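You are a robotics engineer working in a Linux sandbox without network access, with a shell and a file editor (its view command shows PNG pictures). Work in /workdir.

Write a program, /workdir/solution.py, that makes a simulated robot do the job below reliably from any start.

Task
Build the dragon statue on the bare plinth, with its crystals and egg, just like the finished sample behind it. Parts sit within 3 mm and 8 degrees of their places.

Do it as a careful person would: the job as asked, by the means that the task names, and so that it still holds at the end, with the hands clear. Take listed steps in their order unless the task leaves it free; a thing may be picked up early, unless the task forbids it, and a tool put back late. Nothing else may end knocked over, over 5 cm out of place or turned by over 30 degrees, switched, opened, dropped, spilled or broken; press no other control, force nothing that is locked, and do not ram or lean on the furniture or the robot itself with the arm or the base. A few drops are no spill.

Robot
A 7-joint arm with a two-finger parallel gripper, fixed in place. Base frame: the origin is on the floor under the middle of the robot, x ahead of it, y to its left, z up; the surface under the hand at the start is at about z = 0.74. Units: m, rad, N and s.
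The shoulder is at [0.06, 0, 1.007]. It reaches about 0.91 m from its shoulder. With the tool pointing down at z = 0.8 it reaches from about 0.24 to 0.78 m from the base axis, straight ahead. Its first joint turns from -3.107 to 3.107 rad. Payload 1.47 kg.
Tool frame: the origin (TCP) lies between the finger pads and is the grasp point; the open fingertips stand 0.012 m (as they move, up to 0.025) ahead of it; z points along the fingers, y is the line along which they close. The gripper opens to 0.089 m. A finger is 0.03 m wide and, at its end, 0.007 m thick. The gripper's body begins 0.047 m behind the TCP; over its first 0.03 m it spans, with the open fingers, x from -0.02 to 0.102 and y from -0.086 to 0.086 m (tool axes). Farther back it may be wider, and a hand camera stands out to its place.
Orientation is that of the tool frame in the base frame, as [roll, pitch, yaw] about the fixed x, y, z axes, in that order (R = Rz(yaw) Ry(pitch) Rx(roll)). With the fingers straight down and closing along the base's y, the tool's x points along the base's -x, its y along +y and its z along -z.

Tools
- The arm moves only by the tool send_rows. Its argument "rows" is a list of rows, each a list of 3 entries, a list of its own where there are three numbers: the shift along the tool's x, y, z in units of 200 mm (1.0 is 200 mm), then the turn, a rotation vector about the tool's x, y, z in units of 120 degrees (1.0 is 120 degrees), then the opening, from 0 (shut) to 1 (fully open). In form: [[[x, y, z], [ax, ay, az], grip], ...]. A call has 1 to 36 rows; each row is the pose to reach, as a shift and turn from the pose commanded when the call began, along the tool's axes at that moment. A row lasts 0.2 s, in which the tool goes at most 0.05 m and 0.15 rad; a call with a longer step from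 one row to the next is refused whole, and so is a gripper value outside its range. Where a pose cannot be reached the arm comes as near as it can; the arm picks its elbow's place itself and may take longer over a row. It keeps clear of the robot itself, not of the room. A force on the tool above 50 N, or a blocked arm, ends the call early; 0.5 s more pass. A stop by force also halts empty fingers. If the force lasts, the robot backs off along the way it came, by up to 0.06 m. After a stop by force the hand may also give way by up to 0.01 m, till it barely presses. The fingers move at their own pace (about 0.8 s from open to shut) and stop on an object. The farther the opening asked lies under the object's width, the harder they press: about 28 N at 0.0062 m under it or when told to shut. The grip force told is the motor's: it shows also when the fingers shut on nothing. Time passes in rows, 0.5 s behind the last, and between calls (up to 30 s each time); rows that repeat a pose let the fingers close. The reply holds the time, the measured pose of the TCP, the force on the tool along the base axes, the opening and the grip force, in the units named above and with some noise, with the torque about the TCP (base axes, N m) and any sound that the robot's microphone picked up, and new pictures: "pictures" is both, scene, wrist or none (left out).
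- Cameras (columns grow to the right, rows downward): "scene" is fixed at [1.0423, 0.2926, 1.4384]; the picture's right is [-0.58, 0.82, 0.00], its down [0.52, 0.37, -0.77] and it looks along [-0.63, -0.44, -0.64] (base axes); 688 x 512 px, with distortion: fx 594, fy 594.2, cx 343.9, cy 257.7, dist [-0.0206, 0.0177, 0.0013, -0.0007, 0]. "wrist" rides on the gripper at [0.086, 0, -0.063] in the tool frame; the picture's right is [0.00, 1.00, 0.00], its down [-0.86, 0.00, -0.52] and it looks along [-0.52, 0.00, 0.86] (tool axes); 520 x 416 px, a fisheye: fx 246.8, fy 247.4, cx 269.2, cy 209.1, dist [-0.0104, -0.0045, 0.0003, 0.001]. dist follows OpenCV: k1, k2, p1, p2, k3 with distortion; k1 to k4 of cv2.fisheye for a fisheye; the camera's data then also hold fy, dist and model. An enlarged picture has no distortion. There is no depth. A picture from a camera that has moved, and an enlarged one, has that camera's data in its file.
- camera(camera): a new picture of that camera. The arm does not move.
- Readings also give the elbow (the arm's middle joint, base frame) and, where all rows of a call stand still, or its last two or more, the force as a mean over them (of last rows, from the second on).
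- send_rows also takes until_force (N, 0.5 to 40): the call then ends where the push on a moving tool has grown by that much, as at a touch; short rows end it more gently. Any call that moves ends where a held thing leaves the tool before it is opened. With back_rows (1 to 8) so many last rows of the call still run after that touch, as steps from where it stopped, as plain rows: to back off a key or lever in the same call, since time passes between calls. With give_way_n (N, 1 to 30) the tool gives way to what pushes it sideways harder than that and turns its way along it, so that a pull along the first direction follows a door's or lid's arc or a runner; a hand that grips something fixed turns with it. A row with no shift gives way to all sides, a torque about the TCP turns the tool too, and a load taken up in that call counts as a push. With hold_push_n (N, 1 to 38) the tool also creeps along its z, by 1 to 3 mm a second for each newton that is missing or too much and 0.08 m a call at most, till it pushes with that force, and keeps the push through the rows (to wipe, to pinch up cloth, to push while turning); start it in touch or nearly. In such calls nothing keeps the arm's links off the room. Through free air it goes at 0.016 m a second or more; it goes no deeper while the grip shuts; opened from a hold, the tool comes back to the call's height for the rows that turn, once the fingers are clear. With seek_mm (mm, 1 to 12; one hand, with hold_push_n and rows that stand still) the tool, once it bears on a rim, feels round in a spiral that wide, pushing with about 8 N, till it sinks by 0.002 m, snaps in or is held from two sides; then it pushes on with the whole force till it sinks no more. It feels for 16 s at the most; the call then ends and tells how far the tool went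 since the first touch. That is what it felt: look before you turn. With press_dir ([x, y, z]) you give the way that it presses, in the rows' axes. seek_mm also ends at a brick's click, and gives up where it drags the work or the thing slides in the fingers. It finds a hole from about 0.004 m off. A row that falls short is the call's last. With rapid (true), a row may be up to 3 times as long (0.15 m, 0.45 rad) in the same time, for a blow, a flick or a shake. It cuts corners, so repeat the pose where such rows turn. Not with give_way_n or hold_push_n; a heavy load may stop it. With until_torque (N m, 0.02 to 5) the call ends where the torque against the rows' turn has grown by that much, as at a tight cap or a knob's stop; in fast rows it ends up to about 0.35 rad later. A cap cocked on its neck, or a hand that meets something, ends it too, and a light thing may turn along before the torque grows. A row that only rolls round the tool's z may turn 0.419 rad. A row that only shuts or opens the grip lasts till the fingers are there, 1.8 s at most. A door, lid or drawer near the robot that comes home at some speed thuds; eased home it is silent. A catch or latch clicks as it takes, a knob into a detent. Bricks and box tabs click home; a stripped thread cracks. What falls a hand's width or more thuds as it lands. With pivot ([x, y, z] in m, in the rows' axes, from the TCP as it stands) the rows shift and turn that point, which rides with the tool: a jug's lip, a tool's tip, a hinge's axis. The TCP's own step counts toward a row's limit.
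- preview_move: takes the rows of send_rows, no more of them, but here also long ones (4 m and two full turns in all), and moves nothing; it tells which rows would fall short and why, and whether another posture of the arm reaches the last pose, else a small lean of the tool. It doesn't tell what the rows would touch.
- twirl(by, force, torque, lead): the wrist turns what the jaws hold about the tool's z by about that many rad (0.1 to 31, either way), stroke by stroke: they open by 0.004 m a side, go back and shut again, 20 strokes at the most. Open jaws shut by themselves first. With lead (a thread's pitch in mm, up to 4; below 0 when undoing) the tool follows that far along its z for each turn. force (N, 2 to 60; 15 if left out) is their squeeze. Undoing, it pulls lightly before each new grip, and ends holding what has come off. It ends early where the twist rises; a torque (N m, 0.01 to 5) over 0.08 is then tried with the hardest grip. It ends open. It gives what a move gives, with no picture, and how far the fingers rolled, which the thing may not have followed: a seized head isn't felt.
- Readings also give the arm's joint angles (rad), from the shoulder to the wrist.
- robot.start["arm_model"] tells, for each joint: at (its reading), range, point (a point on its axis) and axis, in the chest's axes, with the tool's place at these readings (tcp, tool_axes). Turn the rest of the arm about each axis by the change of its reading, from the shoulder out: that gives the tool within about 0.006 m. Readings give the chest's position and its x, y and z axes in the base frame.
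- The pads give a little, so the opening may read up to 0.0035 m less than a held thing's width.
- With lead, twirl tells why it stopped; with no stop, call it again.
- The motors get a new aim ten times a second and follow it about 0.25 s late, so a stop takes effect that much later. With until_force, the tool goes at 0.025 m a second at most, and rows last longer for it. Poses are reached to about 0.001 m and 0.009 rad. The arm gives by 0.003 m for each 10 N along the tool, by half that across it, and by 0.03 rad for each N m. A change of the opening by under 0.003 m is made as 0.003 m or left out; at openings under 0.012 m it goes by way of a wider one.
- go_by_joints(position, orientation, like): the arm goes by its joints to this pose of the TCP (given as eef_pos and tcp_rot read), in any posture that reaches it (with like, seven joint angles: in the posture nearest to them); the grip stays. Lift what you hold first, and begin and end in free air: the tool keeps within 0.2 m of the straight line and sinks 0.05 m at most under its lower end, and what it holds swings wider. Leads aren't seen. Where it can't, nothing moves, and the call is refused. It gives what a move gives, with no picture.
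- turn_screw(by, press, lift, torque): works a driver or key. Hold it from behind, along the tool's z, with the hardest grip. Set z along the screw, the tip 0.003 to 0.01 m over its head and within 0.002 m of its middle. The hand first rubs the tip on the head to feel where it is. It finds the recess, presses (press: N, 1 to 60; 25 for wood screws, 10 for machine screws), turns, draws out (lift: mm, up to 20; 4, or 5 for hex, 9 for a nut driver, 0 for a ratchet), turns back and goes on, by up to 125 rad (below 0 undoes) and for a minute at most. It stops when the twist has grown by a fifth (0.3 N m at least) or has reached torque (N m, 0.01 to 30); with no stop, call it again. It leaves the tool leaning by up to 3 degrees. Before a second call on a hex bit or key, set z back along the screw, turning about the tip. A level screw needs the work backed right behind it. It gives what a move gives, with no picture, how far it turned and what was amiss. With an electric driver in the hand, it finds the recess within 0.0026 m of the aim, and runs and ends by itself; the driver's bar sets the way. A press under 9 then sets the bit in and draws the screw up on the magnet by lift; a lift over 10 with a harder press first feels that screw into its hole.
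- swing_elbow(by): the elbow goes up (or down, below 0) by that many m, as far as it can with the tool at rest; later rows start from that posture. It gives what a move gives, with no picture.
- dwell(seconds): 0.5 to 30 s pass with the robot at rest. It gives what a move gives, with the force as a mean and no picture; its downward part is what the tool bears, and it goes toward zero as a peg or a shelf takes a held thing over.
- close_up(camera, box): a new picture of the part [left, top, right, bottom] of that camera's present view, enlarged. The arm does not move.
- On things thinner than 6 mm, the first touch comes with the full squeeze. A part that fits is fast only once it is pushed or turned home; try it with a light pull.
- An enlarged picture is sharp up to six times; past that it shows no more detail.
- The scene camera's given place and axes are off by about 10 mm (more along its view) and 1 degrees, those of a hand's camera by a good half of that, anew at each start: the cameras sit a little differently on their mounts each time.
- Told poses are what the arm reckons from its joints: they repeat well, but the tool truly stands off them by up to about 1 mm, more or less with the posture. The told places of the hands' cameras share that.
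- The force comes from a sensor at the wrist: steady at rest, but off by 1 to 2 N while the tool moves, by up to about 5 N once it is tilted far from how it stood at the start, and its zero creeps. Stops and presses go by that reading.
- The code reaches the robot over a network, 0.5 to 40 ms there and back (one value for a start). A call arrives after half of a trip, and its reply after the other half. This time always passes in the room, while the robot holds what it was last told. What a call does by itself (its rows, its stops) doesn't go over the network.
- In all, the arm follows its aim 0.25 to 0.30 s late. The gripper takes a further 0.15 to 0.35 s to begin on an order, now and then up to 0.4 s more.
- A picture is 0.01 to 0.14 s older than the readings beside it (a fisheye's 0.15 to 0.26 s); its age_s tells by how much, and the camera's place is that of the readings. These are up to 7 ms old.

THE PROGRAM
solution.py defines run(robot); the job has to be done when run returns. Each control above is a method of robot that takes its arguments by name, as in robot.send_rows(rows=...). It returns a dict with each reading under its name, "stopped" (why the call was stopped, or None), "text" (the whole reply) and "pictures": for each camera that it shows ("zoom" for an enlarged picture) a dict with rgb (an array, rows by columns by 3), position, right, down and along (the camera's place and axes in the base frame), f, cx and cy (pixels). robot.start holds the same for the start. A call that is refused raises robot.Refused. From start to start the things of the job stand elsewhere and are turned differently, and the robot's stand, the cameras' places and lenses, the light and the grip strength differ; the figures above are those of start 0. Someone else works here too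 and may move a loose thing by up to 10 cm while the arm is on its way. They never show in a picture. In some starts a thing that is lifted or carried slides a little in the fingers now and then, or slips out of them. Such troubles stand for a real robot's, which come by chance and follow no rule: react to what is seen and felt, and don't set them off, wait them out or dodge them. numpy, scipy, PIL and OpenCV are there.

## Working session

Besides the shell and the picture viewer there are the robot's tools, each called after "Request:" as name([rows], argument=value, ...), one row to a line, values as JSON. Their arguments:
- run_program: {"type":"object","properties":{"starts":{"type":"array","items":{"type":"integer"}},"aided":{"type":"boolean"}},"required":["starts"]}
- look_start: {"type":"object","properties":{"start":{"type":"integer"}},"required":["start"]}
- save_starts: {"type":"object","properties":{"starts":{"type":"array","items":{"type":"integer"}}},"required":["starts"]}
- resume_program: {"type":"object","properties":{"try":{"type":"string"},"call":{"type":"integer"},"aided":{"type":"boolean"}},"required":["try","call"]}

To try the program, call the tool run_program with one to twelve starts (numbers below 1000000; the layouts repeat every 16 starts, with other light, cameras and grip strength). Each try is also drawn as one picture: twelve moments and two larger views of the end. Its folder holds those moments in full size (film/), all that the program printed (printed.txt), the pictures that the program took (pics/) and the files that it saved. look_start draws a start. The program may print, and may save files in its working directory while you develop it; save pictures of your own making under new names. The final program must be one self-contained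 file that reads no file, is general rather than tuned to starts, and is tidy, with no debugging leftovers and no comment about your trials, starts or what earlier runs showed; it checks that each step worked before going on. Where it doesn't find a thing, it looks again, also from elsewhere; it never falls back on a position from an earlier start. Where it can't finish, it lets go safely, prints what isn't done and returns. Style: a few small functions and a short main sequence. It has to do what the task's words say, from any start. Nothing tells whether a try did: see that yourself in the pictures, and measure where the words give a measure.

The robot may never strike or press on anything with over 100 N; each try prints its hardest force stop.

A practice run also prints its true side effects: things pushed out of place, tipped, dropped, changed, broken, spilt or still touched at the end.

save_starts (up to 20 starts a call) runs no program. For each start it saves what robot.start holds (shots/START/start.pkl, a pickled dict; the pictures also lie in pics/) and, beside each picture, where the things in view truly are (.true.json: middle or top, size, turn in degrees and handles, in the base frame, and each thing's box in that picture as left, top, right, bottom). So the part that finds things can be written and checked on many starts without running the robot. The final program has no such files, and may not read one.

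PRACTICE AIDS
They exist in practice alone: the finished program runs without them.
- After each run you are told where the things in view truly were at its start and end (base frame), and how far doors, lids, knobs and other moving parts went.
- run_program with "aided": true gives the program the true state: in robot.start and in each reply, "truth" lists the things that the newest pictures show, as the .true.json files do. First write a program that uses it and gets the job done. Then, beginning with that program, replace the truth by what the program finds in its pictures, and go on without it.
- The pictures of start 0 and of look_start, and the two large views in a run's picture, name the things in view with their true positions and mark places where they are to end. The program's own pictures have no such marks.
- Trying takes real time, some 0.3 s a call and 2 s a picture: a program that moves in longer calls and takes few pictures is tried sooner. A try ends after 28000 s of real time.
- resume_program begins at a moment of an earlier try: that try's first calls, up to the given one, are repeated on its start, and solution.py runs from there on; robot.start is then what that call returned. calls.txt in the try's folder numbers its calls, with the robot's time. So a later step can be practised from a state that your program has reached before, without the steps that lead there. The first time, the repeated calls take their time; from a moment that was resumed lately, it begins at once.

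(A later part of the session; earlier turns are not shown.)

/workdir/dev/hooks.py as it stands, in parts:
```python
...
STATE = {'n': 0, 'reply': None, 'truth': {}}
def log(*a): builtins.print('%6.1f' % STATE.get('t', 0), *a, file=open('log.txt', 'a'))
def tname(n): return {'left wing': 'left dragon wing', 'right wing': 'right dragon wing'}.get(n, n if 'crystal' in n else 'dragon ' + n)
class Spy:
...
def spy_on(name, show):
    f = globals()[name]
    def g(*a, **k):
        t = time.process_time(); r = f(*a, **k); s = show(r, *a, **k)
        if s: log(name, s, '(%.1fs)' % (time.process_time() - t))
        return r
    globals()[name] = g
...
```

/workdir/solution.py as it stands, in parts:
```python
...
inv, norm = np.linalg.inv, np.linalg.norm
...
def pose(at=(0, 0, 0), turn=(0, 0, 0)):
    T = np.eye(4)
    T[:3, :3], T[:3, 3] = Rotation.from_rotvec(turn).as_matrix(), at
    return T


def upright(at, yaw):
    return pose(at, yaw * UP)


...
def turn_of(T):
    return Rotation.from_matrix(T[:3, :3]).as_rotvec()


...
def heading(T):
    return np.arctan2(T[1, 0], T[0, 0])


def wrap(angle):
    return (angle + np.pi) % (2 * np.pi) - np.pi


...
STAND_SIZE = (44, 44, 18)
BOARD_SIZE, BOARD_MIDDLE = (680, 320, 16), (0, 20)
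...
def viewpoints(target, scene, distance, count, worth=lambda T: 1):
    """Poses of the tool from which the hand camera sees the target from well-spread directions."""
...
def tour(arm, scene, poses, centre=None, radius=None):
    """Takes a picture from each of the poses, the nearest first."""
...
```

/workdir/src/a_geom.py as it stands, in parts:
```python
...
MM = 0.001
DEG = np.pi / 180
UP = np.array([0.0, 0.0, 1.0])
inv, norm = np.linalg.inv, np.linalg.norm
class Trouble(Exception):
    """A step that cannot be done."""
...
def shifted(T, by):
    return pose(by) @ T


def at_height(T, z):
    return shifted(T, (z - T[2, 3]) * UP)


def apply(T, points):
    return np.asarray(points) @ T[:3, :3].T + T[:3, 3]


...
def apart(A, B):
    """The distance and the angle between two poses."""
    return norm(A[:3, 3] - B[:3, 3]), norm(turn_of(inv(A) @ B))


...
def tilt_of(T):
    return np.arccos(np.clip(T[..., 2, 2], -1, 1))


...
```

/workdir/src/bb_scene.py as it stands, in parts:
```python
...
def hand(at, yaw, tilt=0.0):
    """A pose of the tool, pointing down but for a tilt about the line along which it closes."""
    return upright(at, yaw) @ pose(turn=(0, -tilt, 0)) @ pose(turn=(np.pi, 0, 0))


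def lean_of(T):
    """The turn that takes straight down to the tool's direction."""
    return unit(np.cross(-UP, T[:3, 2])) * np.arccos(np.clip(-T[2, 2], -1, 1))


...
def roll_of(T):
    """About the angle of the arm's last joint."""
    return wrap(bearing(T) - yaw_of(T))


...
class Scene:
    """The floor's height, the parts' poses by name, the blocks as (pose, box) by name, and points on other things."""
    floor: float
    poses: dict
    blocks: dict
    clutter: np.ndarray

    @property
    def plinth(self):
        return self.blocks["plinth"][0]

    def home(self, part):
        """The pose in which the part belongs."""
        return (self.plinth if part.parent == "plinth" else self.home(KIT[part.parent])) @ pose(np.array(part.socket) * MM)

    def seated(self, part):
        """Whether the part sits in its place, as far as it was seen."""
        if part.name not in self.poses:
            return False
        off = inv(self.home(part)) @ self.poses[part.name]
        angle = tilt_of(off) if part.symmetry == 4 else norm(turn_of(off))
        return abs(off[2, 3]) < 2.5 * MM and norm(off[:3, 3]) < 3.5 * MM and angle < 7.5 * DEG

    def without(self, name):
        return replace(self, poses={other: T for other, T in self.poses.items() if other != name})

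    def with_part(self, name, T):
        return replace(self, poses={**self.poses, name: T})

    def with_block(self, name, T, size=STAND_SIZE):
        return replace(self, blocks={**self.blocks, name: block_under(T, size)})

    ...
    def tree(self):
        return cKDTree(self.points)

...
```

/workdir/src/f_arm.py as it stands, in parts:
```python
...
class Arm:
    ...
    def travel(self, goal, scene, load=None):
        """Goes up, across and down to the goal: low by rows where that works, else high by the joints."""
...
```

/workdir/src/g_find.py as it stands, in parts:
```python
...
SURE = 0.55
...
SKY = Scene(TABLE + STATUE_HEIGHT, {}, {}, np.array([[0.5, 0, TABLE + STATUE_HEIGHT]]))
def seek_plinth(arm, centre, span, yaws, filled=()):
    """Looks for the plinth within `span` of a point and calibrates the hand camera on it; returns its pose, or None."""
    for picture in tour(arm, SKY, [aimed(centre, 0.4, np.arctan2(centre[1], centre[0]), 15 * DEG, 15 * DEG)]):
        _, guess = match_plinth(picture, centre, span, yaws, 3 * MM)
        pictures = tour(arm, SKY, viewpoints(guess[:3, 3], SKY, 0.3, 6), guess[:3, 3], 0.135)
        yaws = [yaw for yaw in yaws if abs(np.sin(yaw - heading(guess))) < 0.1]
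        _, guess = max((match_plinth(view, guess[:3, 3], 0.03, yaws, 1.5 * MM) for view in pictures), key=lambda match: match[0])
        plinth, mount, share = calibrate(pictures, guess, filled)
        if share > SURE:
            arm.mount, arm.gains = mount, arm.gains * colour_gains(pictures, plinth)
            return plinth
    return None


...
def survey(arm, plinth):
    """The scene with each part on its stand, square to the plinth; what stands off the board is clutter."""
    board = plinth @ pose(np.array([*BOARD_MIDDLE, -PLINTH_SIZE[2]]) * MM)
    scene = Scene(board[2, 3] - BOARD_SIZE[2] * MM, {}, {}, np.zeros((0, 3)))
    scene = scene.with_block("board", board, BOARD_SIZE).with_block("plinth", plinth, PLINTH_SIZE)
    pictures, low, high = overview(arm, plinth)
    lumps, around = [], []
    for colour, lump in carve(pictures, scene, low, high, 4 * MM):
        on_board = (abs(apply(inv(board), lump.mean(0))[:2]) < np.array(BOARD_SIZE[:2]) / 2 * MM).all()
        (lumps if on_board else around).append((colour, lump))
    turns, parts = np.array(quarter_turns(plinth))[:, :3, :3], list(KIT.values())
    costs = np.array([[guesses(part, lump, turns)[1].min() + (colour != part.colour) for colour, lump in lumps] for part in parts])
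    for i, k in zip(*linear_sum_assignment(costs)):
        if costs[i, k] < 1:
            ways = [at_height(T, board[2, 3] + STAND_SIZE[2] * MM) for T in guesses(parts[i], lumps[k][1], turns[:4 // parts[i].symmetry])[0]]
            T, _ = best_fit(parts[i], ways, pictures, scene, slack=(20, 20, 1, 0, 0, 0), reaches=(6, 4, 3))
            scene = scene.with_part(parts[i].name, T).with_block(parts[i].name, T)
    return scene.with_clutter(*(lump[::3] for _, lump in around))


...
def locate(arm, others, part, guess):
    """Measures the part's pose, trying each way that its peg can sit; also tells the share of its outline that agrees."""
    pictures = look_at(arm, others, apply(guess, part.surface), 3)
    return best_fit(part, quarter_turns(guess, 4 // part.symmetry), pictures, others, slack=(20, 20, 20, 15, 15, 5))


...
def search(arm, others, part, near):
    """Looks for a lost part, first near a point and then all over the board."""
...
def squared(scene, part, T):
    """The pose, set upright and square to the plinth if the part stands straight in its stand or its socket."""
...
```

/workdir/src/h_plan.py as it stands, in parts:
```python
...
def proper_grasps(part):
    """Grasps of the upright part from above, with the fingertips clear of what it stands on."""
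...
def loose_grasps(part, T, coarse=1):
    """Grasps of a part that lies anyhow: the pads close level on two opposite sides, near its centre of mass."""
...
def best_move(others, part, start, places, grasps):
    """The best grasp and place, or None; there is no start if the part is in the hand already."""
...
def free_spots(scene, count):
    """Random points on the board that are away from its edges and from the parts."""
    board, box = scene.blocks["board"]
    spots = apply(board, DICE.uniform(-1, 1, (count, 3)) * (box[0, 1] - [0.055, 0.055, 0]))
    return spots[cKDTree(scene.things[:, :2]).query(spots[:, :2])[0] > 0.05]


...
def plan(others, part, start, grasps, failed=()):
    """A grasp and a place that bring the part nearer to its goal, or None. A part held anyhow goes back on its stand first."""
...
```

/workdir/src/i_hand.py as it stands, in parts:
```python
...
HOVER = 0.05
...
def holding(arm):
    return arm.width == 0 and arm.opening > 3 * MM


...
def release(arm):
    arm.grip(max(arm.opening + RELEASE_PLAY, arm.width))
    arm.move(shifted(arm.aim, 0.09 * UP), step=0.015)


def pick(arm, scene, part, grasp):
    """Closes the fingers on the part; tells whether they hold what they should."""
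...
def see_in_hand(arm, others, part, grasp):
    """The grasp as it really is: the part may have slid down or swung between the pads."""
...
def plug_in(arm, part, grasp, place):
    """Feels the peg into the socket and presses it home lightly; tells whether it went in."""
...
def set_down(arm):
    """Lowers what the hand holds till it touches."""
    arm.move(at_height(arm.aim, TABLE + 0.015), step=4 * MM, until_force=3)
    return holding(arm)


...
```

```bash
cd /workdir && cat src/h_plan.py
```

```text
# ---------------------------------------------------------------- choosing a grasp and a place

PAD = np.array([15, 18.5]) * MM
PICK_PLAY, RELEASE_PLAY = 13 * MM, 8 * MM
DICE = np.random.default_rng(0)


@dataclass
class Grasp:
    """The tool's pose in the part's frame, the part's width between the pads, and how unsure the hold is."""
    tool: np.ndarray
    width: float
    risk: float = 0


@dataclass
class Place:
    """A pose in which to let go of a part, the height of the ground under it, and how awkward it is to go on from there."""
    name: str
    pose: np.ndarray
    ground: float
    cost: float = 0


def squeeze(points, spots):
    """Closes the pads on points given in the tool's axes, with their middles at each of the spots (x, z).

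    Returns for both pads how far out they stop and where they touch, and how much the width changes if they are 3 mm off."""
    x, y, z = points.T
    beyond, out = np.maximum(abs(x - spots[:, :1]) - PAD[0], abs(z - spots[:, 1:]) - PAD[1]), np.array([[y], [-y]])
    inner, stops, outer = (np.where(beyond < margin, out, -1).max(2) for margin in (-3 * MM, 0, 3 * MM))
    weights = (beyond < 0) * np.exp(out / MM) + 1e-99
    return stops, weights @ points / weights.sum(2, keepdims=True), (outer - inner).sum(0)


def proper_grasps(part):
    """Grasps of the upright part from above, with the fingertips clear of what it stands on."""
    grasps = []
    for yaw in part.grip_yaw + np.arange(0, 360, 90 if part.symmetry == 4 else 180) * DEG:
        for tilt in np.arange(-35, 36, 2.5) * DEG:
            pads = hand(np.array(part.grip) * MM, yaw, tilt)
            pads = at_height(pads, max(pads[2, 3], PAD @ [abs(np.sin(tilt)), np.cos(tilt)] + 3 * MM))
            width = 2 * squeeze(apply(inv(pads), part.surface), np.zeros((1, 2)))[0].max()
            grasps.append(Grasp(pads @ pose((PAD[1] - fingertip(width)) * UP), width))
    return grasps


def loose_grasps(part, T, coarse=1):
    """Grasps of a part that lies anyhow: the pads close level on two opposite sides, near its centre of mass."""
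    surface, centre = apply(T, part.surface[::1 + len(part.surface) // 800]), apply(T, part.centre_of_mass)
    heights, spread = apply(T, part.corners)[:, 2] - centre[2], min(part.radius + 10 * MM, 50 * MM)
    low, pitch = heights.min() + 1.5 * MM, coarse * max(4 * MM, np.ptp(heights) / 12)
    corners = lattice((-spread, low), (spread, max(heights.max() - 6 * MM, low)), pitch).reshape(-1, 2)
    grasps = []
    for yaw in np.arctan2(T[1, 2], T[0, 2]) + np.arange(0, 180, 10 * coarse) * DEG:
        for tilt in np.arange(-54, 55, 9) * DEG:
            axes, sin, cos = hand(centre, yaw, tilt), np.sin(tilt), np.cos(tilt)
            spots = (corners + [0, PAD @ [abs(sin), cos]]) @ [[cos, sin], [sin, -cos]]
            stops, touch, wedge = squeeze(apply(inv(axes), surface), spots)
            widths = stops.sum(0)
            skew = norm((touch[0] - touch[1])[:, ::2], axis=1) / np.maximum(widths, MM)
            risks = 10 * skew + (wedge + norm(touch.mean(0), axis=1) / 10 + widths / 8) / (2 * MM)
            for k in np.flatnonzero((risks < 10) & (widths > 6 * MM) & (widths < MAX_OPENING - PICK_PLAY)):
                tool = inv(T) @ axes @ pose([spots[k, 0], (stops[0, k] - stops[1, k]) / 2, spots[k, 1] + PAD[1] - fingertip(widths[k])])
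                grasps += [Grasp(tool * flip, widths[k], risks[k]) for flip in (1, [-1, -1, 1, 1])]
    return grasps


def strain(T):
    """How awkward poses of the tool are for the arm; infinite where they can't be had."""
    lean, roll = np.arccos(np.clip(-T[..., 2, 2], -1, 1)), abs(roll_of(T))
    possible = (lean < MAX_LEAN) & (roll < MAX_ROLL + 0.2) & (spare_reach(shifted(T, 0.04 * UP)) > 0)
    return np.where(possible, 4 * lean + 0.15 * roll + 10 * np.maximum(roll - MAX_ROLL, 0), np.inf)


def efforts(others, grasps, places, play):
    """How awkward each grasp is at each place; infinite where the arm can't get there or a finger would meet the ground."""
    tools, widths = np.reshape([grasp.tool for grasp in grasps], (-1, 4, 4)), np.array([grasp.width for grasp in grasps])
    costs = np.full((len(places), len(grasps)), np.inf)
    for row, place in zip(costs, places):
        T = place.pose @ tools
        lowest = T[:, 2, 3] + fingertip(widths) * T[:, 2, 2] - PAD[0] * abs(T[:, 2, 0]) - (widths / 2 + 13 * MM) * abs(T[:, 2, 1])
        high = lowest > place.ground + 1 * MM
        row[high] = place.cost + strain(T[high])
        row[row < np.inf] += 6 * ~others.open_to(T[row < np.inf], widths[row < np.inf] + play)
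    return costs


def outlook(others, grasps, starts, places):
    """For each start, how awkward it is at best to get the part from there to one of the places."""
    onward = efforts(others, grasps, places, RELEASE_PLAY).min(0, initial=np.inf) + [grasp.risk for grasp in grasps]
    best = np.argsort(onward)[:1500]
    return (efforts(others, [grasps[k] for k in best], starts, PICK_PLAY) + onward[best]).min(1, initial=40)


def crowding(others, part, T, grasp, play):
    """How tight it is for the hand on its way to and from the part at T; infinite where it would touch something."""
    opening, own, tight = min(grasp.width + play, MAX_OPENING), apply(T, part.surface), 0
    for rise in (0, 0.02, 0.04, 0.07, 0.1):
        tool = within_reach(shifted(T @ grasp.tool, rise * UP))
        gaps = np.array([hand_clearance(tool, opening, points) for points in (others.things, own)]) / MM
        if gaps.min() < 0.5 or (rise < 0.03 and others.clearance(tool, opening) < 0.5 * MM):
            return np.inf
        tight = max(tight, *([10, 4] - gaps))
    return tight


def best_move(others, part, start, places, grasps):
    """The best grasp and place, or None; there is no start if the part is in the hand already."""
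    costs = efforts(others, grasps, places, RELEASE_PLAY) + [grasp.risk for grasp in grasps]
    if start is not None:
        costs += efforts(others, grasps, [Place("start", start, others.floor)], PICK_PLAY)
    axes, best, choice = np.reshape([grasp.tool[:3, :3] for grasp in grasps], (-1, 9)), np.inf, None
    for _ in range(300):
        if costs.min(initial=np.inf) >= best:
            break
        i, k = np.unravel_index(costs.argmin(), costs.shape)
        at_start = 0 if start is None else crowding(others, part, start, grasps[k], PICK_PLAY)
        at_end = 0 if at_start == np.inf else crowding(others, part, places[i].pose, grasps[k], RELEASE_PLAY)
        if costs[i, k] + max(at_start, at_end) < best:
            best, choice = costs[i, k] + max(at_start, at_end), (grasps[k], places[i])
        alike = axes @ axes[k] > 2.999
        costs[:, alike] += min(at_start, 2)
        costs[i, alike] += min(at_end, 2)
        costs[i if at_start < np.inf else slice(None), k] = np.inf
    return choice


def sockets(name, seats, costs, part):
    """Places with the peg in a socket, all the way or far enough to stay there."""
    return [Place(name, shifted(seat, rise * MM * UP), seat[2, 3], cost + rise / 2)
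            for seat, cost in zip(seats, costs) for rise in np.arange(0, part.peg_length - 5.5, 2)]


def goal_places(scene, part):
    """The part's own socket, between where it should be and where the part under it was seen."""
    seat = scene.home(part)
    if part.parent in scene.poses:
        seen = halfway(seat, scene.poses[part.parent] @ pose(np.array(part.socket) * MM))
        seat = upright([*seen[:2, 3], seat[2, 3]], heading(seen))
    return sockets("goal", quarter_turns(seat, part.symmetry), [0, 20, 20, 20], part)


def stand_places(scene, part):
    seats = quarter_turns(scene.blocks[part.name][0]) if part.name in scene.blocks else []
    costs = outlook(scene, proper_grasps(part), [Place("stand", T, T[2, 3]) for T in seats], goal_places(scene, part))
    return sockets("stand", seats, costs - costs.min(initial=np.inf), part)


def free_spots(scene, count):
    """Random points on the board that are away from its edges and from the parts."""
    board, box = scene.blocks["board"]
    spots = apply(board, DICE.uniform(-1, 1, (count, 3)) * (box[0, 1] - [0.055, 0.055, 0]))
    return spots[cKDTree(scene.things[:, :2]).query(spots[:, :2])[0] > 0.05]


def settle(scene, part, poses):
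    """Where the part comes to rest when it is lowered in these poses and let go."""
    points = np.vstack([part.corners[ConvexHull(part.corners).vertices[::3]], part.surface[::1 + len(part.surface) // 400]])
    for step in np.linspace(0.12, 0, 150):
        room = scene.headroom(poses, points)
        poses = shifted(poses, -room.min(1)[:, None] * UP)
        foot = (poses @ pose(points[room.argmin(1)]))[:, :3, 3]
        lever = unit(poses[:, :3] @ [*part.centre_of_mass, 1] - foot)
        poses = pose(foot, step * np.cross(UP, lever)) @ shifted(poses, -foot)
    return poses


def resting_places(scene, part):
    """Places where the part stays, flat on the board or propped on a block, with its top more or less toward the robot."""
    spots = free_spots(scene, 1500)
    turns = Rotation.from_euler("ZYZ", DICE.uniform([120, 50, 0], [240, 100, 360], (len(spots), 3)), degrees=True)
    poses = settle(scene, part, pose(spots, turns.as_rotvec()) @ pose(-part.centre_of_mass))
    nudged = settle(scene, part, poses @ pose(*DICE.normal(0, [[[2 * MM]], [[4 * DEG]]], (2, len(poses), 3))))
    clouds, places = cKDTree(scene.things), []
    for T, other in zip(poses, nudged):
        points = apply(T, part.surface[::5])
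        if apart(T, other)[1] < 8 * DEG and points[:, 2].min() > spots[0, 2] - 3 * MM and clouds.query(points)[0].min() > 0.015:
            places.append(Place("board", T, spots[0, 2]))
    return places


def board_places(scene, part, grasps):
    """Places to lay the part down with one of the grasps, so that it can be taken better."""
    places, onward = resting_places(scene, part), stand_places(scene, part) + goal_places(scene, part)
    some = [grasps[k] for k in DICE.permutation(len(grasps))[:600]]
    promise = efforts(scene, some, places, RELEASE_PLAY).min(1, initial=np.inf) / 3 + [4 * tilt_of(place.pose) for place in places]
    chosen = [places[k] for k in np.argsort(promise + DICE.uniform(0, 3, len(places)))[:50]]
    return [replace(place, cost=outlook(scene, loose_grasps(part, place.pose, coarse=2), [place], onward)[0]) for place in chosen]


def plan(others, part, start, grasps, failed=()):
    """A grasp and a place that bring the part nearer to its goal, or None. A part held anyhow goes back on its stand first."""
    for name in ("goal", "stand", "board") if all(grasp.risk == 0 for grasp in grasps) else ("stand", "goal", "board"):
        if failed.count(name) < 2:
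            places = board_places(others, part, grasps) if name == "board" else (goal_places if name == "goal" else stand_places)(others, part)
            if choice := best_move(others, part, start, places, grasps):
                return choice
    return None
```

```bash
cd /workdir && cat src/i_hand.py src/j_job.py dev/hooks.py dev/build.py
```

```text
# ---------------------------------------------------------------- picking and putting

HOVER = 0.05
GIVE = np.array([0.15, 0.15, 0.25]) * MM
PROBES = [(0, 0), (2.5, 0), (-2.5, 0), (0, 2.5), (0, -2.5), (5, 0), (-5, 0), (2.5, 2.5), (-2.5, -2.5), (2.5, -2.5), (-2.5, 2.5)]


def holding(arm):
    return arm.width == 0 and arm.opening > 3 * MM


def relieve(arm, free):
    """Gives way to the force that has come on top of `free`."""
    arm.rest()
    arm.move(shifted(arm.aim, (arm.force - free) * GIVE))


def release(arm):
    arm.grip(max(arm.opening + RELEASE_PLAY, arm.width))
    arm.move(shifted(arm.aim, 0.09 * UP), step=0.015)


def pick(arm, scene, part, grasp):
    """Closes the fingers on the part; tells whether they hold what they should."""
    tool = scene.poses[part.name] @ grasp.tool
    arm.width = min(grasp.width + PICK_PLAY, MAX_OPENING)
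    if arm.travel(shifted(tool, HOVER * UP), scene) or arm.move(tool, until_force=6):
        return False
    arm.trim(tool)
    free = arm.force
    arm.grip(0)
    relieve(arm, free)
    return holding(arm) and abs(arm.opening - grasp.width) < 8 * MM


def see_in_hand(arm, others, part, grasp):
    """The grasp as it really is: the part may have slid down or swung between the pads."""
    expected = arm.tcp @ inv(grasp.tool)
    picture = arm.photograph(apply(expected, part.middle), part.radius + 0.015)
    _, touch, _ = squeeze(apply(inv(grasp.tool), part.surface), np.array([[0, fingertip(grasp.width) - PAD[1]]]))
    pads = upright(apply(arm.tcp, touch.mean(0)[0]), yaw_of(arm.tcp))
    slack = (0.7, 0.4, 3, 2.5, 3, 2) if grasp.risk == 0 else (2, 1, 2, 6, 6, 6)
    T, share = fit(part, expected, [picture], others, slack, pads, (6, 4, 2.5, 1.5, 1.5))
    if share < 0.7 and holding(arm):
        moves = [pads @ pose(-slide * MM * UP, (0, swing * DEG, 0)) @ inv(pads) for slide in range(0, 26, 5) for swing in range(-48, 49, 12)]
        other, better = best_fit(part, [move @ expected for move in moves], [picture], others, slack=(2, 1, 3, 5, 6, 5), frame=pads, reaches=(6, 3, 2, 1.5))
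        T = other if better > max(share + 0.1, 0.4) else T
    return Grasp(inv(T) @ arm.tcp, arm.opening, grasp.risk)


def sink(arm, seat, free):
    """Lowers the peg, giving way to side forces, till it goes no deeper; returns how far it stays above its seat."""
    before = np.inf
    while holding(arm):
        arm.move(at_height(arm.aim, seat[2, 3] - 8 * MM), step=1 * MM, until_force=3)
        if not 0.3 * MM < before - arm.tcp[2, 3] or arm.tcp[2, 3] < seat[2, 3] - 5 * MM:
            break
        before = arm.tcp[2, 3]
        arm.move(shifted(arm.aim, -2 * MM * UP))
        relieve(arm, free)
    return arm.tcp[2, 3] - seat[2, 3]


def plug_in(arm, part, grasp, place):
    """Feels the peg into the socket and presses it home lightly; tells whether it went in."""
    seat, length = at_height(place.pose, place.ground) @ grasp.tool, part.peg_length * MM
    for x, y in PROBES:
        above = shifted(seat, apply(upright((0, 0, 0), yaw_of(seat)), [x * MM, y * MM, length + 5 * MM]))
        arm.move(above, step=0.01, until_force=6)
        arm.trim(above)
        free = arm.force
        left = sink(arm, seat, free)
        for twist in (4, -8, 13, -18):
            if length - 5 * MM < left < length - 1.5 * MM:
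                axis = pose((arm.aim @ inv(grasp.tool))[:3, 3])
                arm.move(axis @ upright((0, 0, 0), twist * DEG) @ inv(axis) @ arm.aim)
                left = sink(arm, seat, free)
        if not holding(arm) or left < -5 * MM:
            break
        if left < length - 5 * MM:
            arm.move(shifted(arm.aim, -0.012 * UP), step=1 * MM, until_force=8)
            relieve(arm, free)
            return holding(arm)
        arm.move(at_height(arm.aim, seat[2, 3] + length + 5 * MM), step=5 * MM)
    return False


def set_down(arm):
    """Lowers what the hand holds till it touches."""
    arm.move(at_height(arm.aim, TABLE + 0.015), step=4 * MM, until_force=3)
    return holding(arm)


def put(arm, others, part, grasp):
    """Carries the held part to the best place that takes it; returns its pose there, or None if that isn't known."""
    failed, seen = [], False
    for _ in range(14):
        if not holding(arm) or not (choice := plan(others, part, None, [grasp], failed)):
            break
        place = choice[1]
        above = shifted(place.pose @ grasp.tool, HOVER * UP)
        distance, angle = apart(above, arm.aim)
        if not seen or distance > 0.03 or angle > 15 * DEG:
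            stop = arm.travel(above, others, apply(inv(grasp.tool), part.surface[::7]))
            failed += [place.name] if stop else []
            grasp, seen = see_in_hand(arm, others, part, grasp) if holding(arm) else grasp, True
        elif place.name == "board":
            arm.move(above)
            return arm.tcp @ inv(grasp.tool) if set_down(arm) else None
        elif plug_in(arm, part, grasp, place):
            return at_height(place.pose, place.ground)
        else:
            failed, seen = failed + [place.name], False
    if holding(arm):
        arm.travel(hand(free_spot(others) + 0.15 * UP, 0, 30 * DEG), others, apply(inv(grasp.tool), part.surface[::7]))
        set_down(arm)
    return None


def move(arm, scene, part):
    """Moves the part a step nearer to its goal; returns the scene as it then should be."""
    others, start = scene.without(part.name), squared(scene, part, scene.poses[part.name])
    choice = plan(others, part, start, proper_grasps(part) if tilt_of(start) < 25 * DEG else loose_grasps(part, start))
    if not choice:
        raise Trouble(f"there is no way to take the {part.name}")
    T = start
    if pick(arm, others.with_part(part.name, start), part, choice[0]):
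        arm.move(shifted(arm.aim, 0.025 * UP), step=7 * MM)
        T = put(arm, others, part, choice[0])
    release(arm)
    return others if T is None else others.with_part(part.name, T)


# ---------------------------------------------------------------- the job

MOVES = 8


def install(arm, scene, part):
    """Looks at the part and moves it, till it is seen in its place; returns the scene as last seen."""
    loaded = any(child.parent == part.name and scene.seated(child) for child in KIT.values())
    try:
        for done in range(MOVES + 1):
            scene = find(arm, scene, part)
            if done and not scene.seated(part):
                scene = follow_plinth(arm, scene)
            if scene.seated(part) or part.name not in scene.poses or loaded or done == MOVES:
                break
            scene = move(arm, scene, part)
    except Trouble as trouble:
        print(trouble)
    return scene


def inspect(arm, scene):
    """The names of the parts that are not seen in their places on the statue."""
    seated = [part for part in KIT.values() if scene.seated(part)]
    points = np.vstack([scene.plinth[:3, 3], *(apply(scene.poses[part.name], part.surface) for part in seated)])
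    pictures, good = look_at(arm, scene, points, 8), []
    for part in seated:
        T, share = fit(part, scene.poses[part.name], pictures, scene.without(part.name), slack=(5, 5, 5, 5, 5, 3), reaches=(5, 3, 2, 1.5))
        good += [part.name] if share > SURE and scene.with_part(part.name, T).seated(part) else []
    return [name for name in KIT if name not in good]


def build(arm):
    """Plugs in each part, inspects the statue and mends what is amiss; returns the names of the parts that are not in place."""
    scene, amiss = refine_plinth(arm, survey(arm, find_plinth(arm))), list(KIT)
    for _ in range(3):
        for part in (KIT[name] for name in amiss):
            if part.parent == "plinth" or scene.seated(KIT[part.parent]):
                scene = install(arm, scene, part)
        if not (amiss := inspect(arm, scene)):
            break
    return [name for name in amiss if not scene.seated(KIT[name])]


def run(robot):
    arm = Arm(robot)
    try:
        amiss = build(arm)
        print("Not in place: " + ", ".join(amiss) if amiss else "The statue is built.")
    except (Trouble, robot.Refused) as trouble:
        print("The statue is not finished:", trouble)
    if holding(arm):
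        set_down(arm)
        release(arm)
    arm.move(at_height(arm.aim, max(arm.aim[2, 3], TABLE + STATUE_HEIGHT + 0.13)))
import pickle, builtins, time, traceback
np.set_printoptions(precision=1, suppress=True, linewidth=200)
STATE = {'n': 0, 'reply': None, 'truth': {}}
def log(*a): builtins.print('%6.1f' % STATE.get('t', 0), *a, file=open('log.txt', 'a'))
def tname(n): return {'left wing': 'left dragon wing', 'right wing': 'right dragon wing'}.get(n, n if 'crystal' in n else 'dragon ' + n)
class Spy:
    def __init__(self, robot): self._r = robot
    def __getattr__(self, k):
        v = getattr(self._r, k)
        if k in ('start', 'Refused'): return v
        def call(**kw):
            r = v(**kw); STATE['reply'] = r; STATE['t'] = r.get('t', STATE.get('t', 0)); STATE['calls'] = STATE.get('calls', 0) + 1
            for t in r.get('truth') or []: STATE['truth'][t['name']] = dict(t, t=STATE['t'])
            if r.get('sound'): log('      SOUND', r['sound'])
            if r.get('stopped') and 'as much as was asked' not in r['stopped']: log('      STOP', k, r['stopped'][:150])
            return r
        return call
_photo = Arm.photograph
def photograph(self, centre=None, radius=None):
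    p = _photo(self, centre, radius); STATE['n'] += 1; p.n = STATE['n']
    d = dict(p.lens, tcp=p.tcp, opening=p.opening, mount=p.mount, gains=self.gains, truth=STATE['reply'].get('truth'))
    d['rgb'] = cv2.imencode('.png', d['rgb'])[1]
    pickle.dump(d, open('p%03d.pkl' % STATE['n'], 'wb'))
    return p
Arm.photograph = photograph
def spy_on(name, show):
    f = globals()[name]
    def g(*a, **k):
        t = time.process_time(); r = f(*a, **k); s = show(r, *a, **k)
        if s: log(name, s, '(%.1fs)' % (time.process_time() - t))
        return r
    globals()[name] = g
spy_on('calibrate', lambda r, *a: f'{r[0][:3,3]/MM} {heading(r[0])/DEG:.2f} mount {r[1][:3,3]/MM} {turn_of(r[1])/DEG} share {r[2]:.2f}')
spy_on('match_plinth', lambda r, p, c, span, *a: span > .1 and f'{r[0]:.2f} {r[1][:3,3]/MM} {heading(r[1])/DEG:.1f}')
_send = Arm.send
def send(self, path, **options):
    before = self.aim; stop = _send(self, path, **options)
    if stop == "the arm fell short":
        r = STATE['reply']
        log('      SHORT', 'from', before[:3, 3] / MM, 'roll %.2f' % roll_of(before), 'goal', path[-1][:3, 3] / MM, 'roll %.2f lean' % roll_of(path[-1]), lean_of(path[-1]) / DEG, 'spare %.0f' % (spare_reach(path[-1]) / MM),
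            'at', self.tcp[:3, 3] / MM, 'roll %.2f' % roll_of(self.tcp), r['text'][:700].replace('\n', ' | '))
    return stop
Arm.send = send
"""build.py [extra dev files...]  -> solution.py"""
import sys,glob
s=''.join(open(f).read() for f in sorted(glob.glob('/workdir/src/*.py'))).rstrip()+'\n'
for f in sys.argv[1:]: s+='\n\n'+open(f).read()
open('/workdir/solution.py','w').write(s); compile(s,'solution.py','exec'); print(len(s.split('\n')),'lines')
```

```bash
cd /workdir && cat dev/ex10.py; ls runs | tail -30; ls dev; ls runs/017_start32 2>/dev/null | head -20
```

```text
PRESS = 25
def tr(name):
    t = STATE['truth'].get(tname(name))
    return t and (np.array(t['centre']) / MM, t['yaw'], t['tilt'], 'age %.0f' % (STATE['t'] - t['t']))
def show(T): return f'{T[:3,3]/MM} yaw {heading(T)/DEG:.1f} tip {T[:2,2]/DEG}'
_relieve = relieve
def relieve(arm, free):
    arm.rest(); f = arm.force - free; r = STATE['reply']
    log('      relieve F', f, 'Tq', np.array(r['ft_torque']) * 100, 'tcp-ref', (arm.tcp - STATE['ref'])[:3, 3] / MM, 'aim-tcp', (arm.aim - arm.tcp)[:3, 3] / MM, 'open %.1f' % (arm.opening / MM))
    arm.move(shifted(arm.aim, f * GIVE))
spy_on('sink', lambda r, *a: '%.1f' % (r / MM))
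REC = {}
_grip = Arm.grip
def grip(self, width):
    if width == 0:
        part = STATE['part']; shot = lambda: self.photograph(apply(STATE['T'], part.middle), part.radius + 0.01).n
        log('    before closing', (self.tcp - STATE['ref'])[:3, 3] / MM); a = shot(); _grip(self, width); STATE['rec'] = dict(open=a, shut=shot()); log('    shut', tr(part.name))
    else: _grip(self, width)
Arm.grip = grip
_travel = Arm.travel
def travel(self, goal, *a):
    s = _travel(self, goal, *a); q = np.array(self.joints)
    builtins.print('%.0f %.2f %.2f %.2f %.2f %.2f %.2f %.2f' % (STATE['t'], q[2], q[4], q[6], roll_of(self.aim), norm(lean_of(self.aim)), STATE['reply']['elbow'][2], q[0] - bearing(self.aim)), file=open('joints.txt', 'a'))
    return s
Arm.travel = travel
def run(robot):
    arm = Arm(Spy(robot))
    try:
        plinth = find_plinth(arm)
        scene = survey(arm, plinth)
        plinth = measure_plinth(arm, scene, plinth)
        pickle.dump((plinth, arm.mount), open('cal.pkl', 'wb'))
        for part in KIT.values():
            log('====', part.name, 'picture', STATE['n'] + 1)
            T, share = locate(arm, scene, part, plinth)
            log('  on stand', show(T), '%.2f' % share, tr(part.name))
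            T = squared(part, T, plinth); scene = scene.with_part(part.name, T); others = scene.without(part.name)
            goal = {**scene.poses, 'plinth': plinth}[part.parent] @ pose(np.array(part.socket) * MM)
            t = time.process_time()
            grasp, target = plan(part, T, [(goal, 0)], proper_grasps(part), others)
            log('  plan yaw %.0f lean %.0f width %.1f' % (yaw_of(T @ grasp.tool) / DEG, norm(lean_of(T @ grasp.tool)) / DEG, grasp.width / MM), '%.1fs' % (time.process_time() - t))
            STATE.update(ref=T @ grasp.tool, T=T, part=part)
            if not pick(arm, scene, part, grasp): log('NOT PICKED'); return
            held = inv(grasp.tool)
            arm.travel(shifted(target @ grasp.tool, (part.peg_length + 15) * MM * UP), others, apply(held, part.surface[::7]))
            if not holding(arm):
                log('LOST'); arm.move(shifted(arm.aim, .1 * UP)); return
            seen, share = see_in_hand(arm, others, part, held); REC[part.name] = dict(STATE['rec'], hover=STATE['n'], held=held, start=T, target=target, others=(others.poses, others.blocks))
            d = inv(held) @ seen
            log('  in hand', d[:3, 3] / MM, turn_of(d) / DEG, '%.2f' % share, 'open %.1f' % (arm.opening / MM), 'est mid', apply(arm.tcp @ seen, part.middle) / MM, tr(part.name))
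            seen = held; STATE['ref'] = target @ inv(seen)
            pickle.dump(REC, open('rec.pkl', 'wb'))
            if not plug_in(arm, part, target, seen): log('NOT IN'); return
            felt = arm.tcp @ seen; REC[part.name]['end'] = arm.tcp; pickle.dump(REC, open('rec.pkl', 'wb'))
            release(arm)
            scene = scene.with_part(part.name, target)
            T, share = locate(arm, scene, part, plinth)
            d = inv(target) @ T
            log('  placed', d[:3, 3] / MM, turn_of(d) / DEG, '%.2f' % share, 'felt', (inv(target) @ felt)[:3, 3] / MM, tr(part.name))
    except Exception:
        log(traceback.format_exc())
    arm.move(at_height(arm.aim, 1.08))
012_start12
012_start14
013_start32
014_start32
014_start33
014_start34
014_start35
014_start36
014_start37
014_start38
014_start39
015_start40
015_start41
015_start42
015_start43
015_start44
015_start45
015_start46
015_start47
016_start41
017_start40
017_start41
017_start42
017_start43
017_start44
017_start45
017_start46
017_start47
018_start0
019_start0
b_kit_first.py
base.py
build.py
cal4.npy
ex1.py
ex10.py
ex11.py
ex12.py
ex2.py
ex3.py
ex4.py
ex5.py
ex6.py
ex7.py
ex8.py
ex9.py
hooks.py
lib.py
log.sh
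model.py
mont.py
mot.py
refine.py
sets.pkl
src_ctx4a
src_ctx5a
t1.py
t10.py
t11.py
t12.py
t13.py
t14.py
t15.py
t16.py
t17.py
t18.py
t19.py
t2.py
t20.py
t21.py
t22.py
t23.py
t24.py
t25.py
t26.py
t27.py
t28.py
t29.py
t3.py
t30.py
t31.py
t4.py
t5.py
t6.py
t7.py
t8.py
t9.py
vis.py
```

View /workdir/start0/pics/000_scene.png

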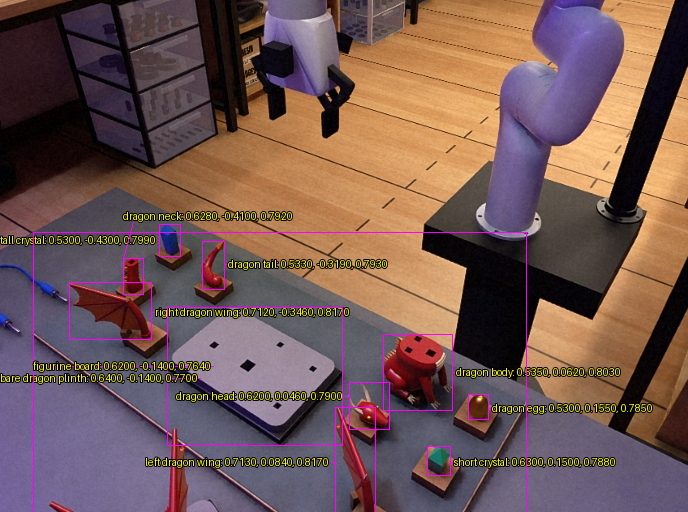

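```bash
cd /workdir && cp -r src dev/src_ctx5b && python3 - <<'EOF'
import re
p='src/i_hand.py'; s=open(p).read()
a=s.index('def put(arm'); 
s=s[:a]+'''def carry(arm, others, part, grasp, tool):
    return arm.travel(tool, others, apply(inv(grasp.tool), part.surface[::7]))


def put(arm, others, part, grasp, place):
    """Puts the held part in the place, or else in the next best one; returns its pose there, or None if that isn't known."""
    failed = []
    for _ in range(10):
        if carry(arm, others, part, grasp, shifted(place.pose @ grasp.tool, HOVER * UP)):
            failed.append(place.name)
        if not holding(arm):
            return None
        grasp = see_in_hand(arm, others, part, grasp)
        if place.name != "board" or "board" in failed or not best_move(others, part, None, [place], [grasp]):
            if not (choice := plan(others, part, None, [grasp], failed)):
                break
            place = choice[1]
        above = shifted(place.pose @ grasp.tool, HOVER * UP)
        if apart(above, arm.aim)[0] < 0.03 and apart(above, arm.aim)[1] < 15 * DEG:
            if place.name == "board":
                arm.move(above)
                return arm.tcp @ inv(grasp.tool) if set_down(arm) else None
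            if plug_in(arm, part, grasp, place):
                return at_height(place.pose, place.ground)
            failed.append(place.name)
    if holding(arm):
        spots = free_spots(others, 300)
        carry(arm, others, part, grasp, hand(spots[others.tree.query(spots)[0].argmax()] + 0.15 * UP, 0))
        set_down(arm)
    return None


def move(arm, scene, part):
    """Moves the part a step nearer to its goal; returns the scene as it then should be."""
    others, T = scene.without(part.name), squared(scene, part, scene.poses[part.name])
    if on_stand(others, T):
        others = others.with_block(part.name, at_height(T, others.stand_height))
    if not (choice := plan(others, part, T, proper_grasps(part) if tilt_of(T) < 25 * DEG else loose_grasps(part, T))):
        raise Trouble(f"there is no way to take the {part.name}")
    if pick(arm, others.with_part(part.name, T), part, choice[0]):
        arm.move(shifted(arm.aim, 0.025 * UP), step=7 * MM)
        T = put(arm, others, part, *choice)
    release(arm)
    return others if T is None else others.with_part(part.name, T)


'''
open(p,'w').write(s)
EOF
grep -n "squared" src/*.py
```

```text
src/g_find.py:182:def squared(scene, part, T):
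src/i_hand.py:128:    others, T = scene.without(part.name), squared(scene, part, scene.poses[part.name])
```

```bash
cd /workdir && python3 - <<'EOF'
p='src/g_find.py'; s=open(p).read()
a=s.index('def squared(')
s=s[:a]+'''def squared(scene, part, T):
    """The pose, set upright and square to the plinth if the part stands nearly so."""
    askew = wrap(4 * (heading(T) - heading(scene.plinth))) / 4
    if tilt_of(T) > 4 * DEG or abs(askew) > 8 * DEG:
        return T
    return upright(apply(T, part.centre_of_mass), heading(T) - askew) @ pose(-part.centre_of_mass)


def find(arm, scene, part):
    """The scene with the part's pose measured anew, or without the part if it is nowhere to be found."""
    others, last = scene.without(part.name), scene.poses.get(part.name)
    T, share = (None, 0) if last is None else locate(arm, others, part, last)
    if share < SURE and (T := search(arm, others, part, (arm.tcp if last is None else last)[:3, 3])) is None:
        return others
    if tilt_of(T) < 4 * DEG and abs(T[2, 3] - scene.stand_top) < 2.5 * MM:
        others = others.with_block(part.name, at_height(squared(scene, part, T), scene.stand_top))
    return others.with_part(part.name, T)


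'''
s=s.replace("ways = [at_height(T, board[2, 3] + STAND_SIZE[2] * MM) for T","ways = [at_height(T, scene.stand_top) for T")
s=s.replace('''        pictures = tour(arm, SKY, viewpoints(guess[:3, 3], SKY, 0.3, 6), guess[:3, 3], 0.135)
''','''        if len(pictures := tour(arm, SKY, viewpoints(guess[:3, 3], SKY, 0.3, 6), guess[:3, 3], 0.135)) < 3:
            break
''')
open(p,'w').write(s)
p='src/i_hand.py'; s=open(p).read()
s=s.replace('''    if on_stand(others, T):
        others = others.with_block(part.name, at_height(T, others.stand_height))
''','')
open(p,'w').write(s)
p='src/bb_scene.py'; s=open(p).read()
s=s.replace('''    def home(self, part):''','''    @property
    def stand_top(self):
        return self.floor + (BOARD_SIZE[2] + STAND_SIZE[2]) * MM

    def home(self, part):''')
open(p,'w').write(s)
EOF
cat > dev/ex13.py <<'EOF'
OFFS = {'tail': (-9.4, 17.6, 19.5), 'egg': (0, 0, 11.6), 'short crystal': (0, 0, 13.9), 'tall crystal': (0, 0, 25), 'body': (2.1, 0, 29.4), 'neck': (2.7, 0, 18.1),
        'right wing': (-36.9, -21.6, 42.7), 'left wing': (-36.9, 22, 42.7), 'head': (5.3, 0, 16.1)}
def vs(part, T):
    t = STATE['truth'].get(tname(part.name))
    if T is None: return 'None; truth %s' % (t and (np.array(t['centre']) / MM, t['tilt']),)
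    s = f'{T[:3,3]/MM} yaw {heading(T)/DEG:.0f} tilt {tilt_of(T)/DEG:.1f}'
    if t: s += f" | err {(apply(T, np.array(OFFS[part.name]) * MM) - t['centre'])/MM} true yaw {t['yaw']} tilt {t['tilt']} age {STATE['t']-t['t']:.0f}"
    return s
spy_on('locate', lambda r, arm, others, part, guess: f'{part.name} {r[1]:.2f} {vs(part, r[0])} p{STATE["n"]}')
spy_on('identify', lambda r, arm, others, part, lump: f'{part.name} {r[1]:.2f} {vs(part, r[0])} p{STATE["n"]}')
spy_on('survey', lambda r, *a: ' '.join(f"{n}:{norm(apply(T, np.array(OFFS[n]) * MM) - STATE['truth'][tname(n)]['centre'])/MM:.1f}" if tname(n) in STATE['truth'] else n for n, T in r.poses.items()) + f' clutter {len(r.clutter)}')
def show_plan(r, others, part, start, grasps, failed=()):
    if not r: return 'NONE %s' % (failed,)
    g, pl = r; a = pl.pose @ g.tool
    s = f'{pl.name} cost {pl.cost:.1f} rise {(pl.pose[2,3]-pl.ground)/MM:.0f} lean {norm(lean_of(a))/DEG:.0f} roll {roll_of(a):.1f} width {g.width/MM:.1f} risk {g.risk:.1f} {failed}'
    if start is not None: s += f' | pick lean {norm(lean_of(start @ g.tool))/DEG:.0f} roll {roll_of(start @ g.tool):.1f} of {len(grasps)}'
    return s
spy_on('plan', show_plan)
spy_on('pick', lambda r, arm, scene, part, grasp: f'{r} opening {arm.opening/MM:.1f} of {grasp.width/MM:.1f}')
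def show_hand(r, arm, others, part, grasp):
    d = grasp.tool @ inv(r.tool)
    return f'moved {d[:3,3]/MM} {turn_of(d)/DEG} share {STATE["share"]:.2f} open {arm.opening/MM:.1f} {vs(part, arm.tcp @ inv(r.tool))} p{STATE["n"]}'
_fit = fit
def fit(*a, **k):
    r = _fit(*a, **k); STATE['share'] = r[1]
    if STATE.get('inspect'): log('      inspect', a[0].name, '%.2f' % r[1], vs(a[0], r[0]), 'off', (inv(STATE['inspect'].home(a[0])) @ r[0])[:3, 3] / MM)
    return r
spy_on('see_in_hand', show_hand)
spy_on('sink', lambda r, *a: '%.1f' % (r / MM))
spy_on('plug_in', lambda r, *a: str(r))
spy_on('set_down', lambda r, *a: str(r))
spy_on('follow_plinth', lambda r, arm, scene: f'moved {(r.plinth - scene.plinth)[:3,3]/MM} {wrap(heading(r.plinth)-heading(scene.plinth))/DEG:.1f}')
_inspect = inspect
def inspect(arm, scene):
    STATE['inspect'] = scene; r = _inspect(arm, scene); STATE['inspect'] = None; log('INSPECT', r); return r
_install = install
def install(arm, scene, part):
    log('====', part.name, 'call', STATE.get('calls')); r = _install(arm, scene, part)
    pickle.dump((dict(floor=r.floor, poses=r.poses, blocks=r.blocks, clutter=r.clutter), arm.mount, arm.gains), open('after_%s.pkl' % part.name.replace(' ', '_'), 'wb'))
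    if part.name in r.poses:
        d = inv(r.home(part)) @ r.poses[part.name]; log('  seated', r.seated(part), d[:3, 3] / MM, turn_of(d) / DEG, 'call', STATE['calls'])
    else: log('  LOST')
    return r
_run = run
def run(robot):
    try: _run(Spy(robot))
    except Exception: log(traceback.format_exc())
    log('END')
EOF
python3 dev/build.py dev/hooks.py dev/ex13.py && python3 -c "import solution" && python3 -m pyflakes solution.py 2>/dev/null | head
```

```text
1502 lines
```

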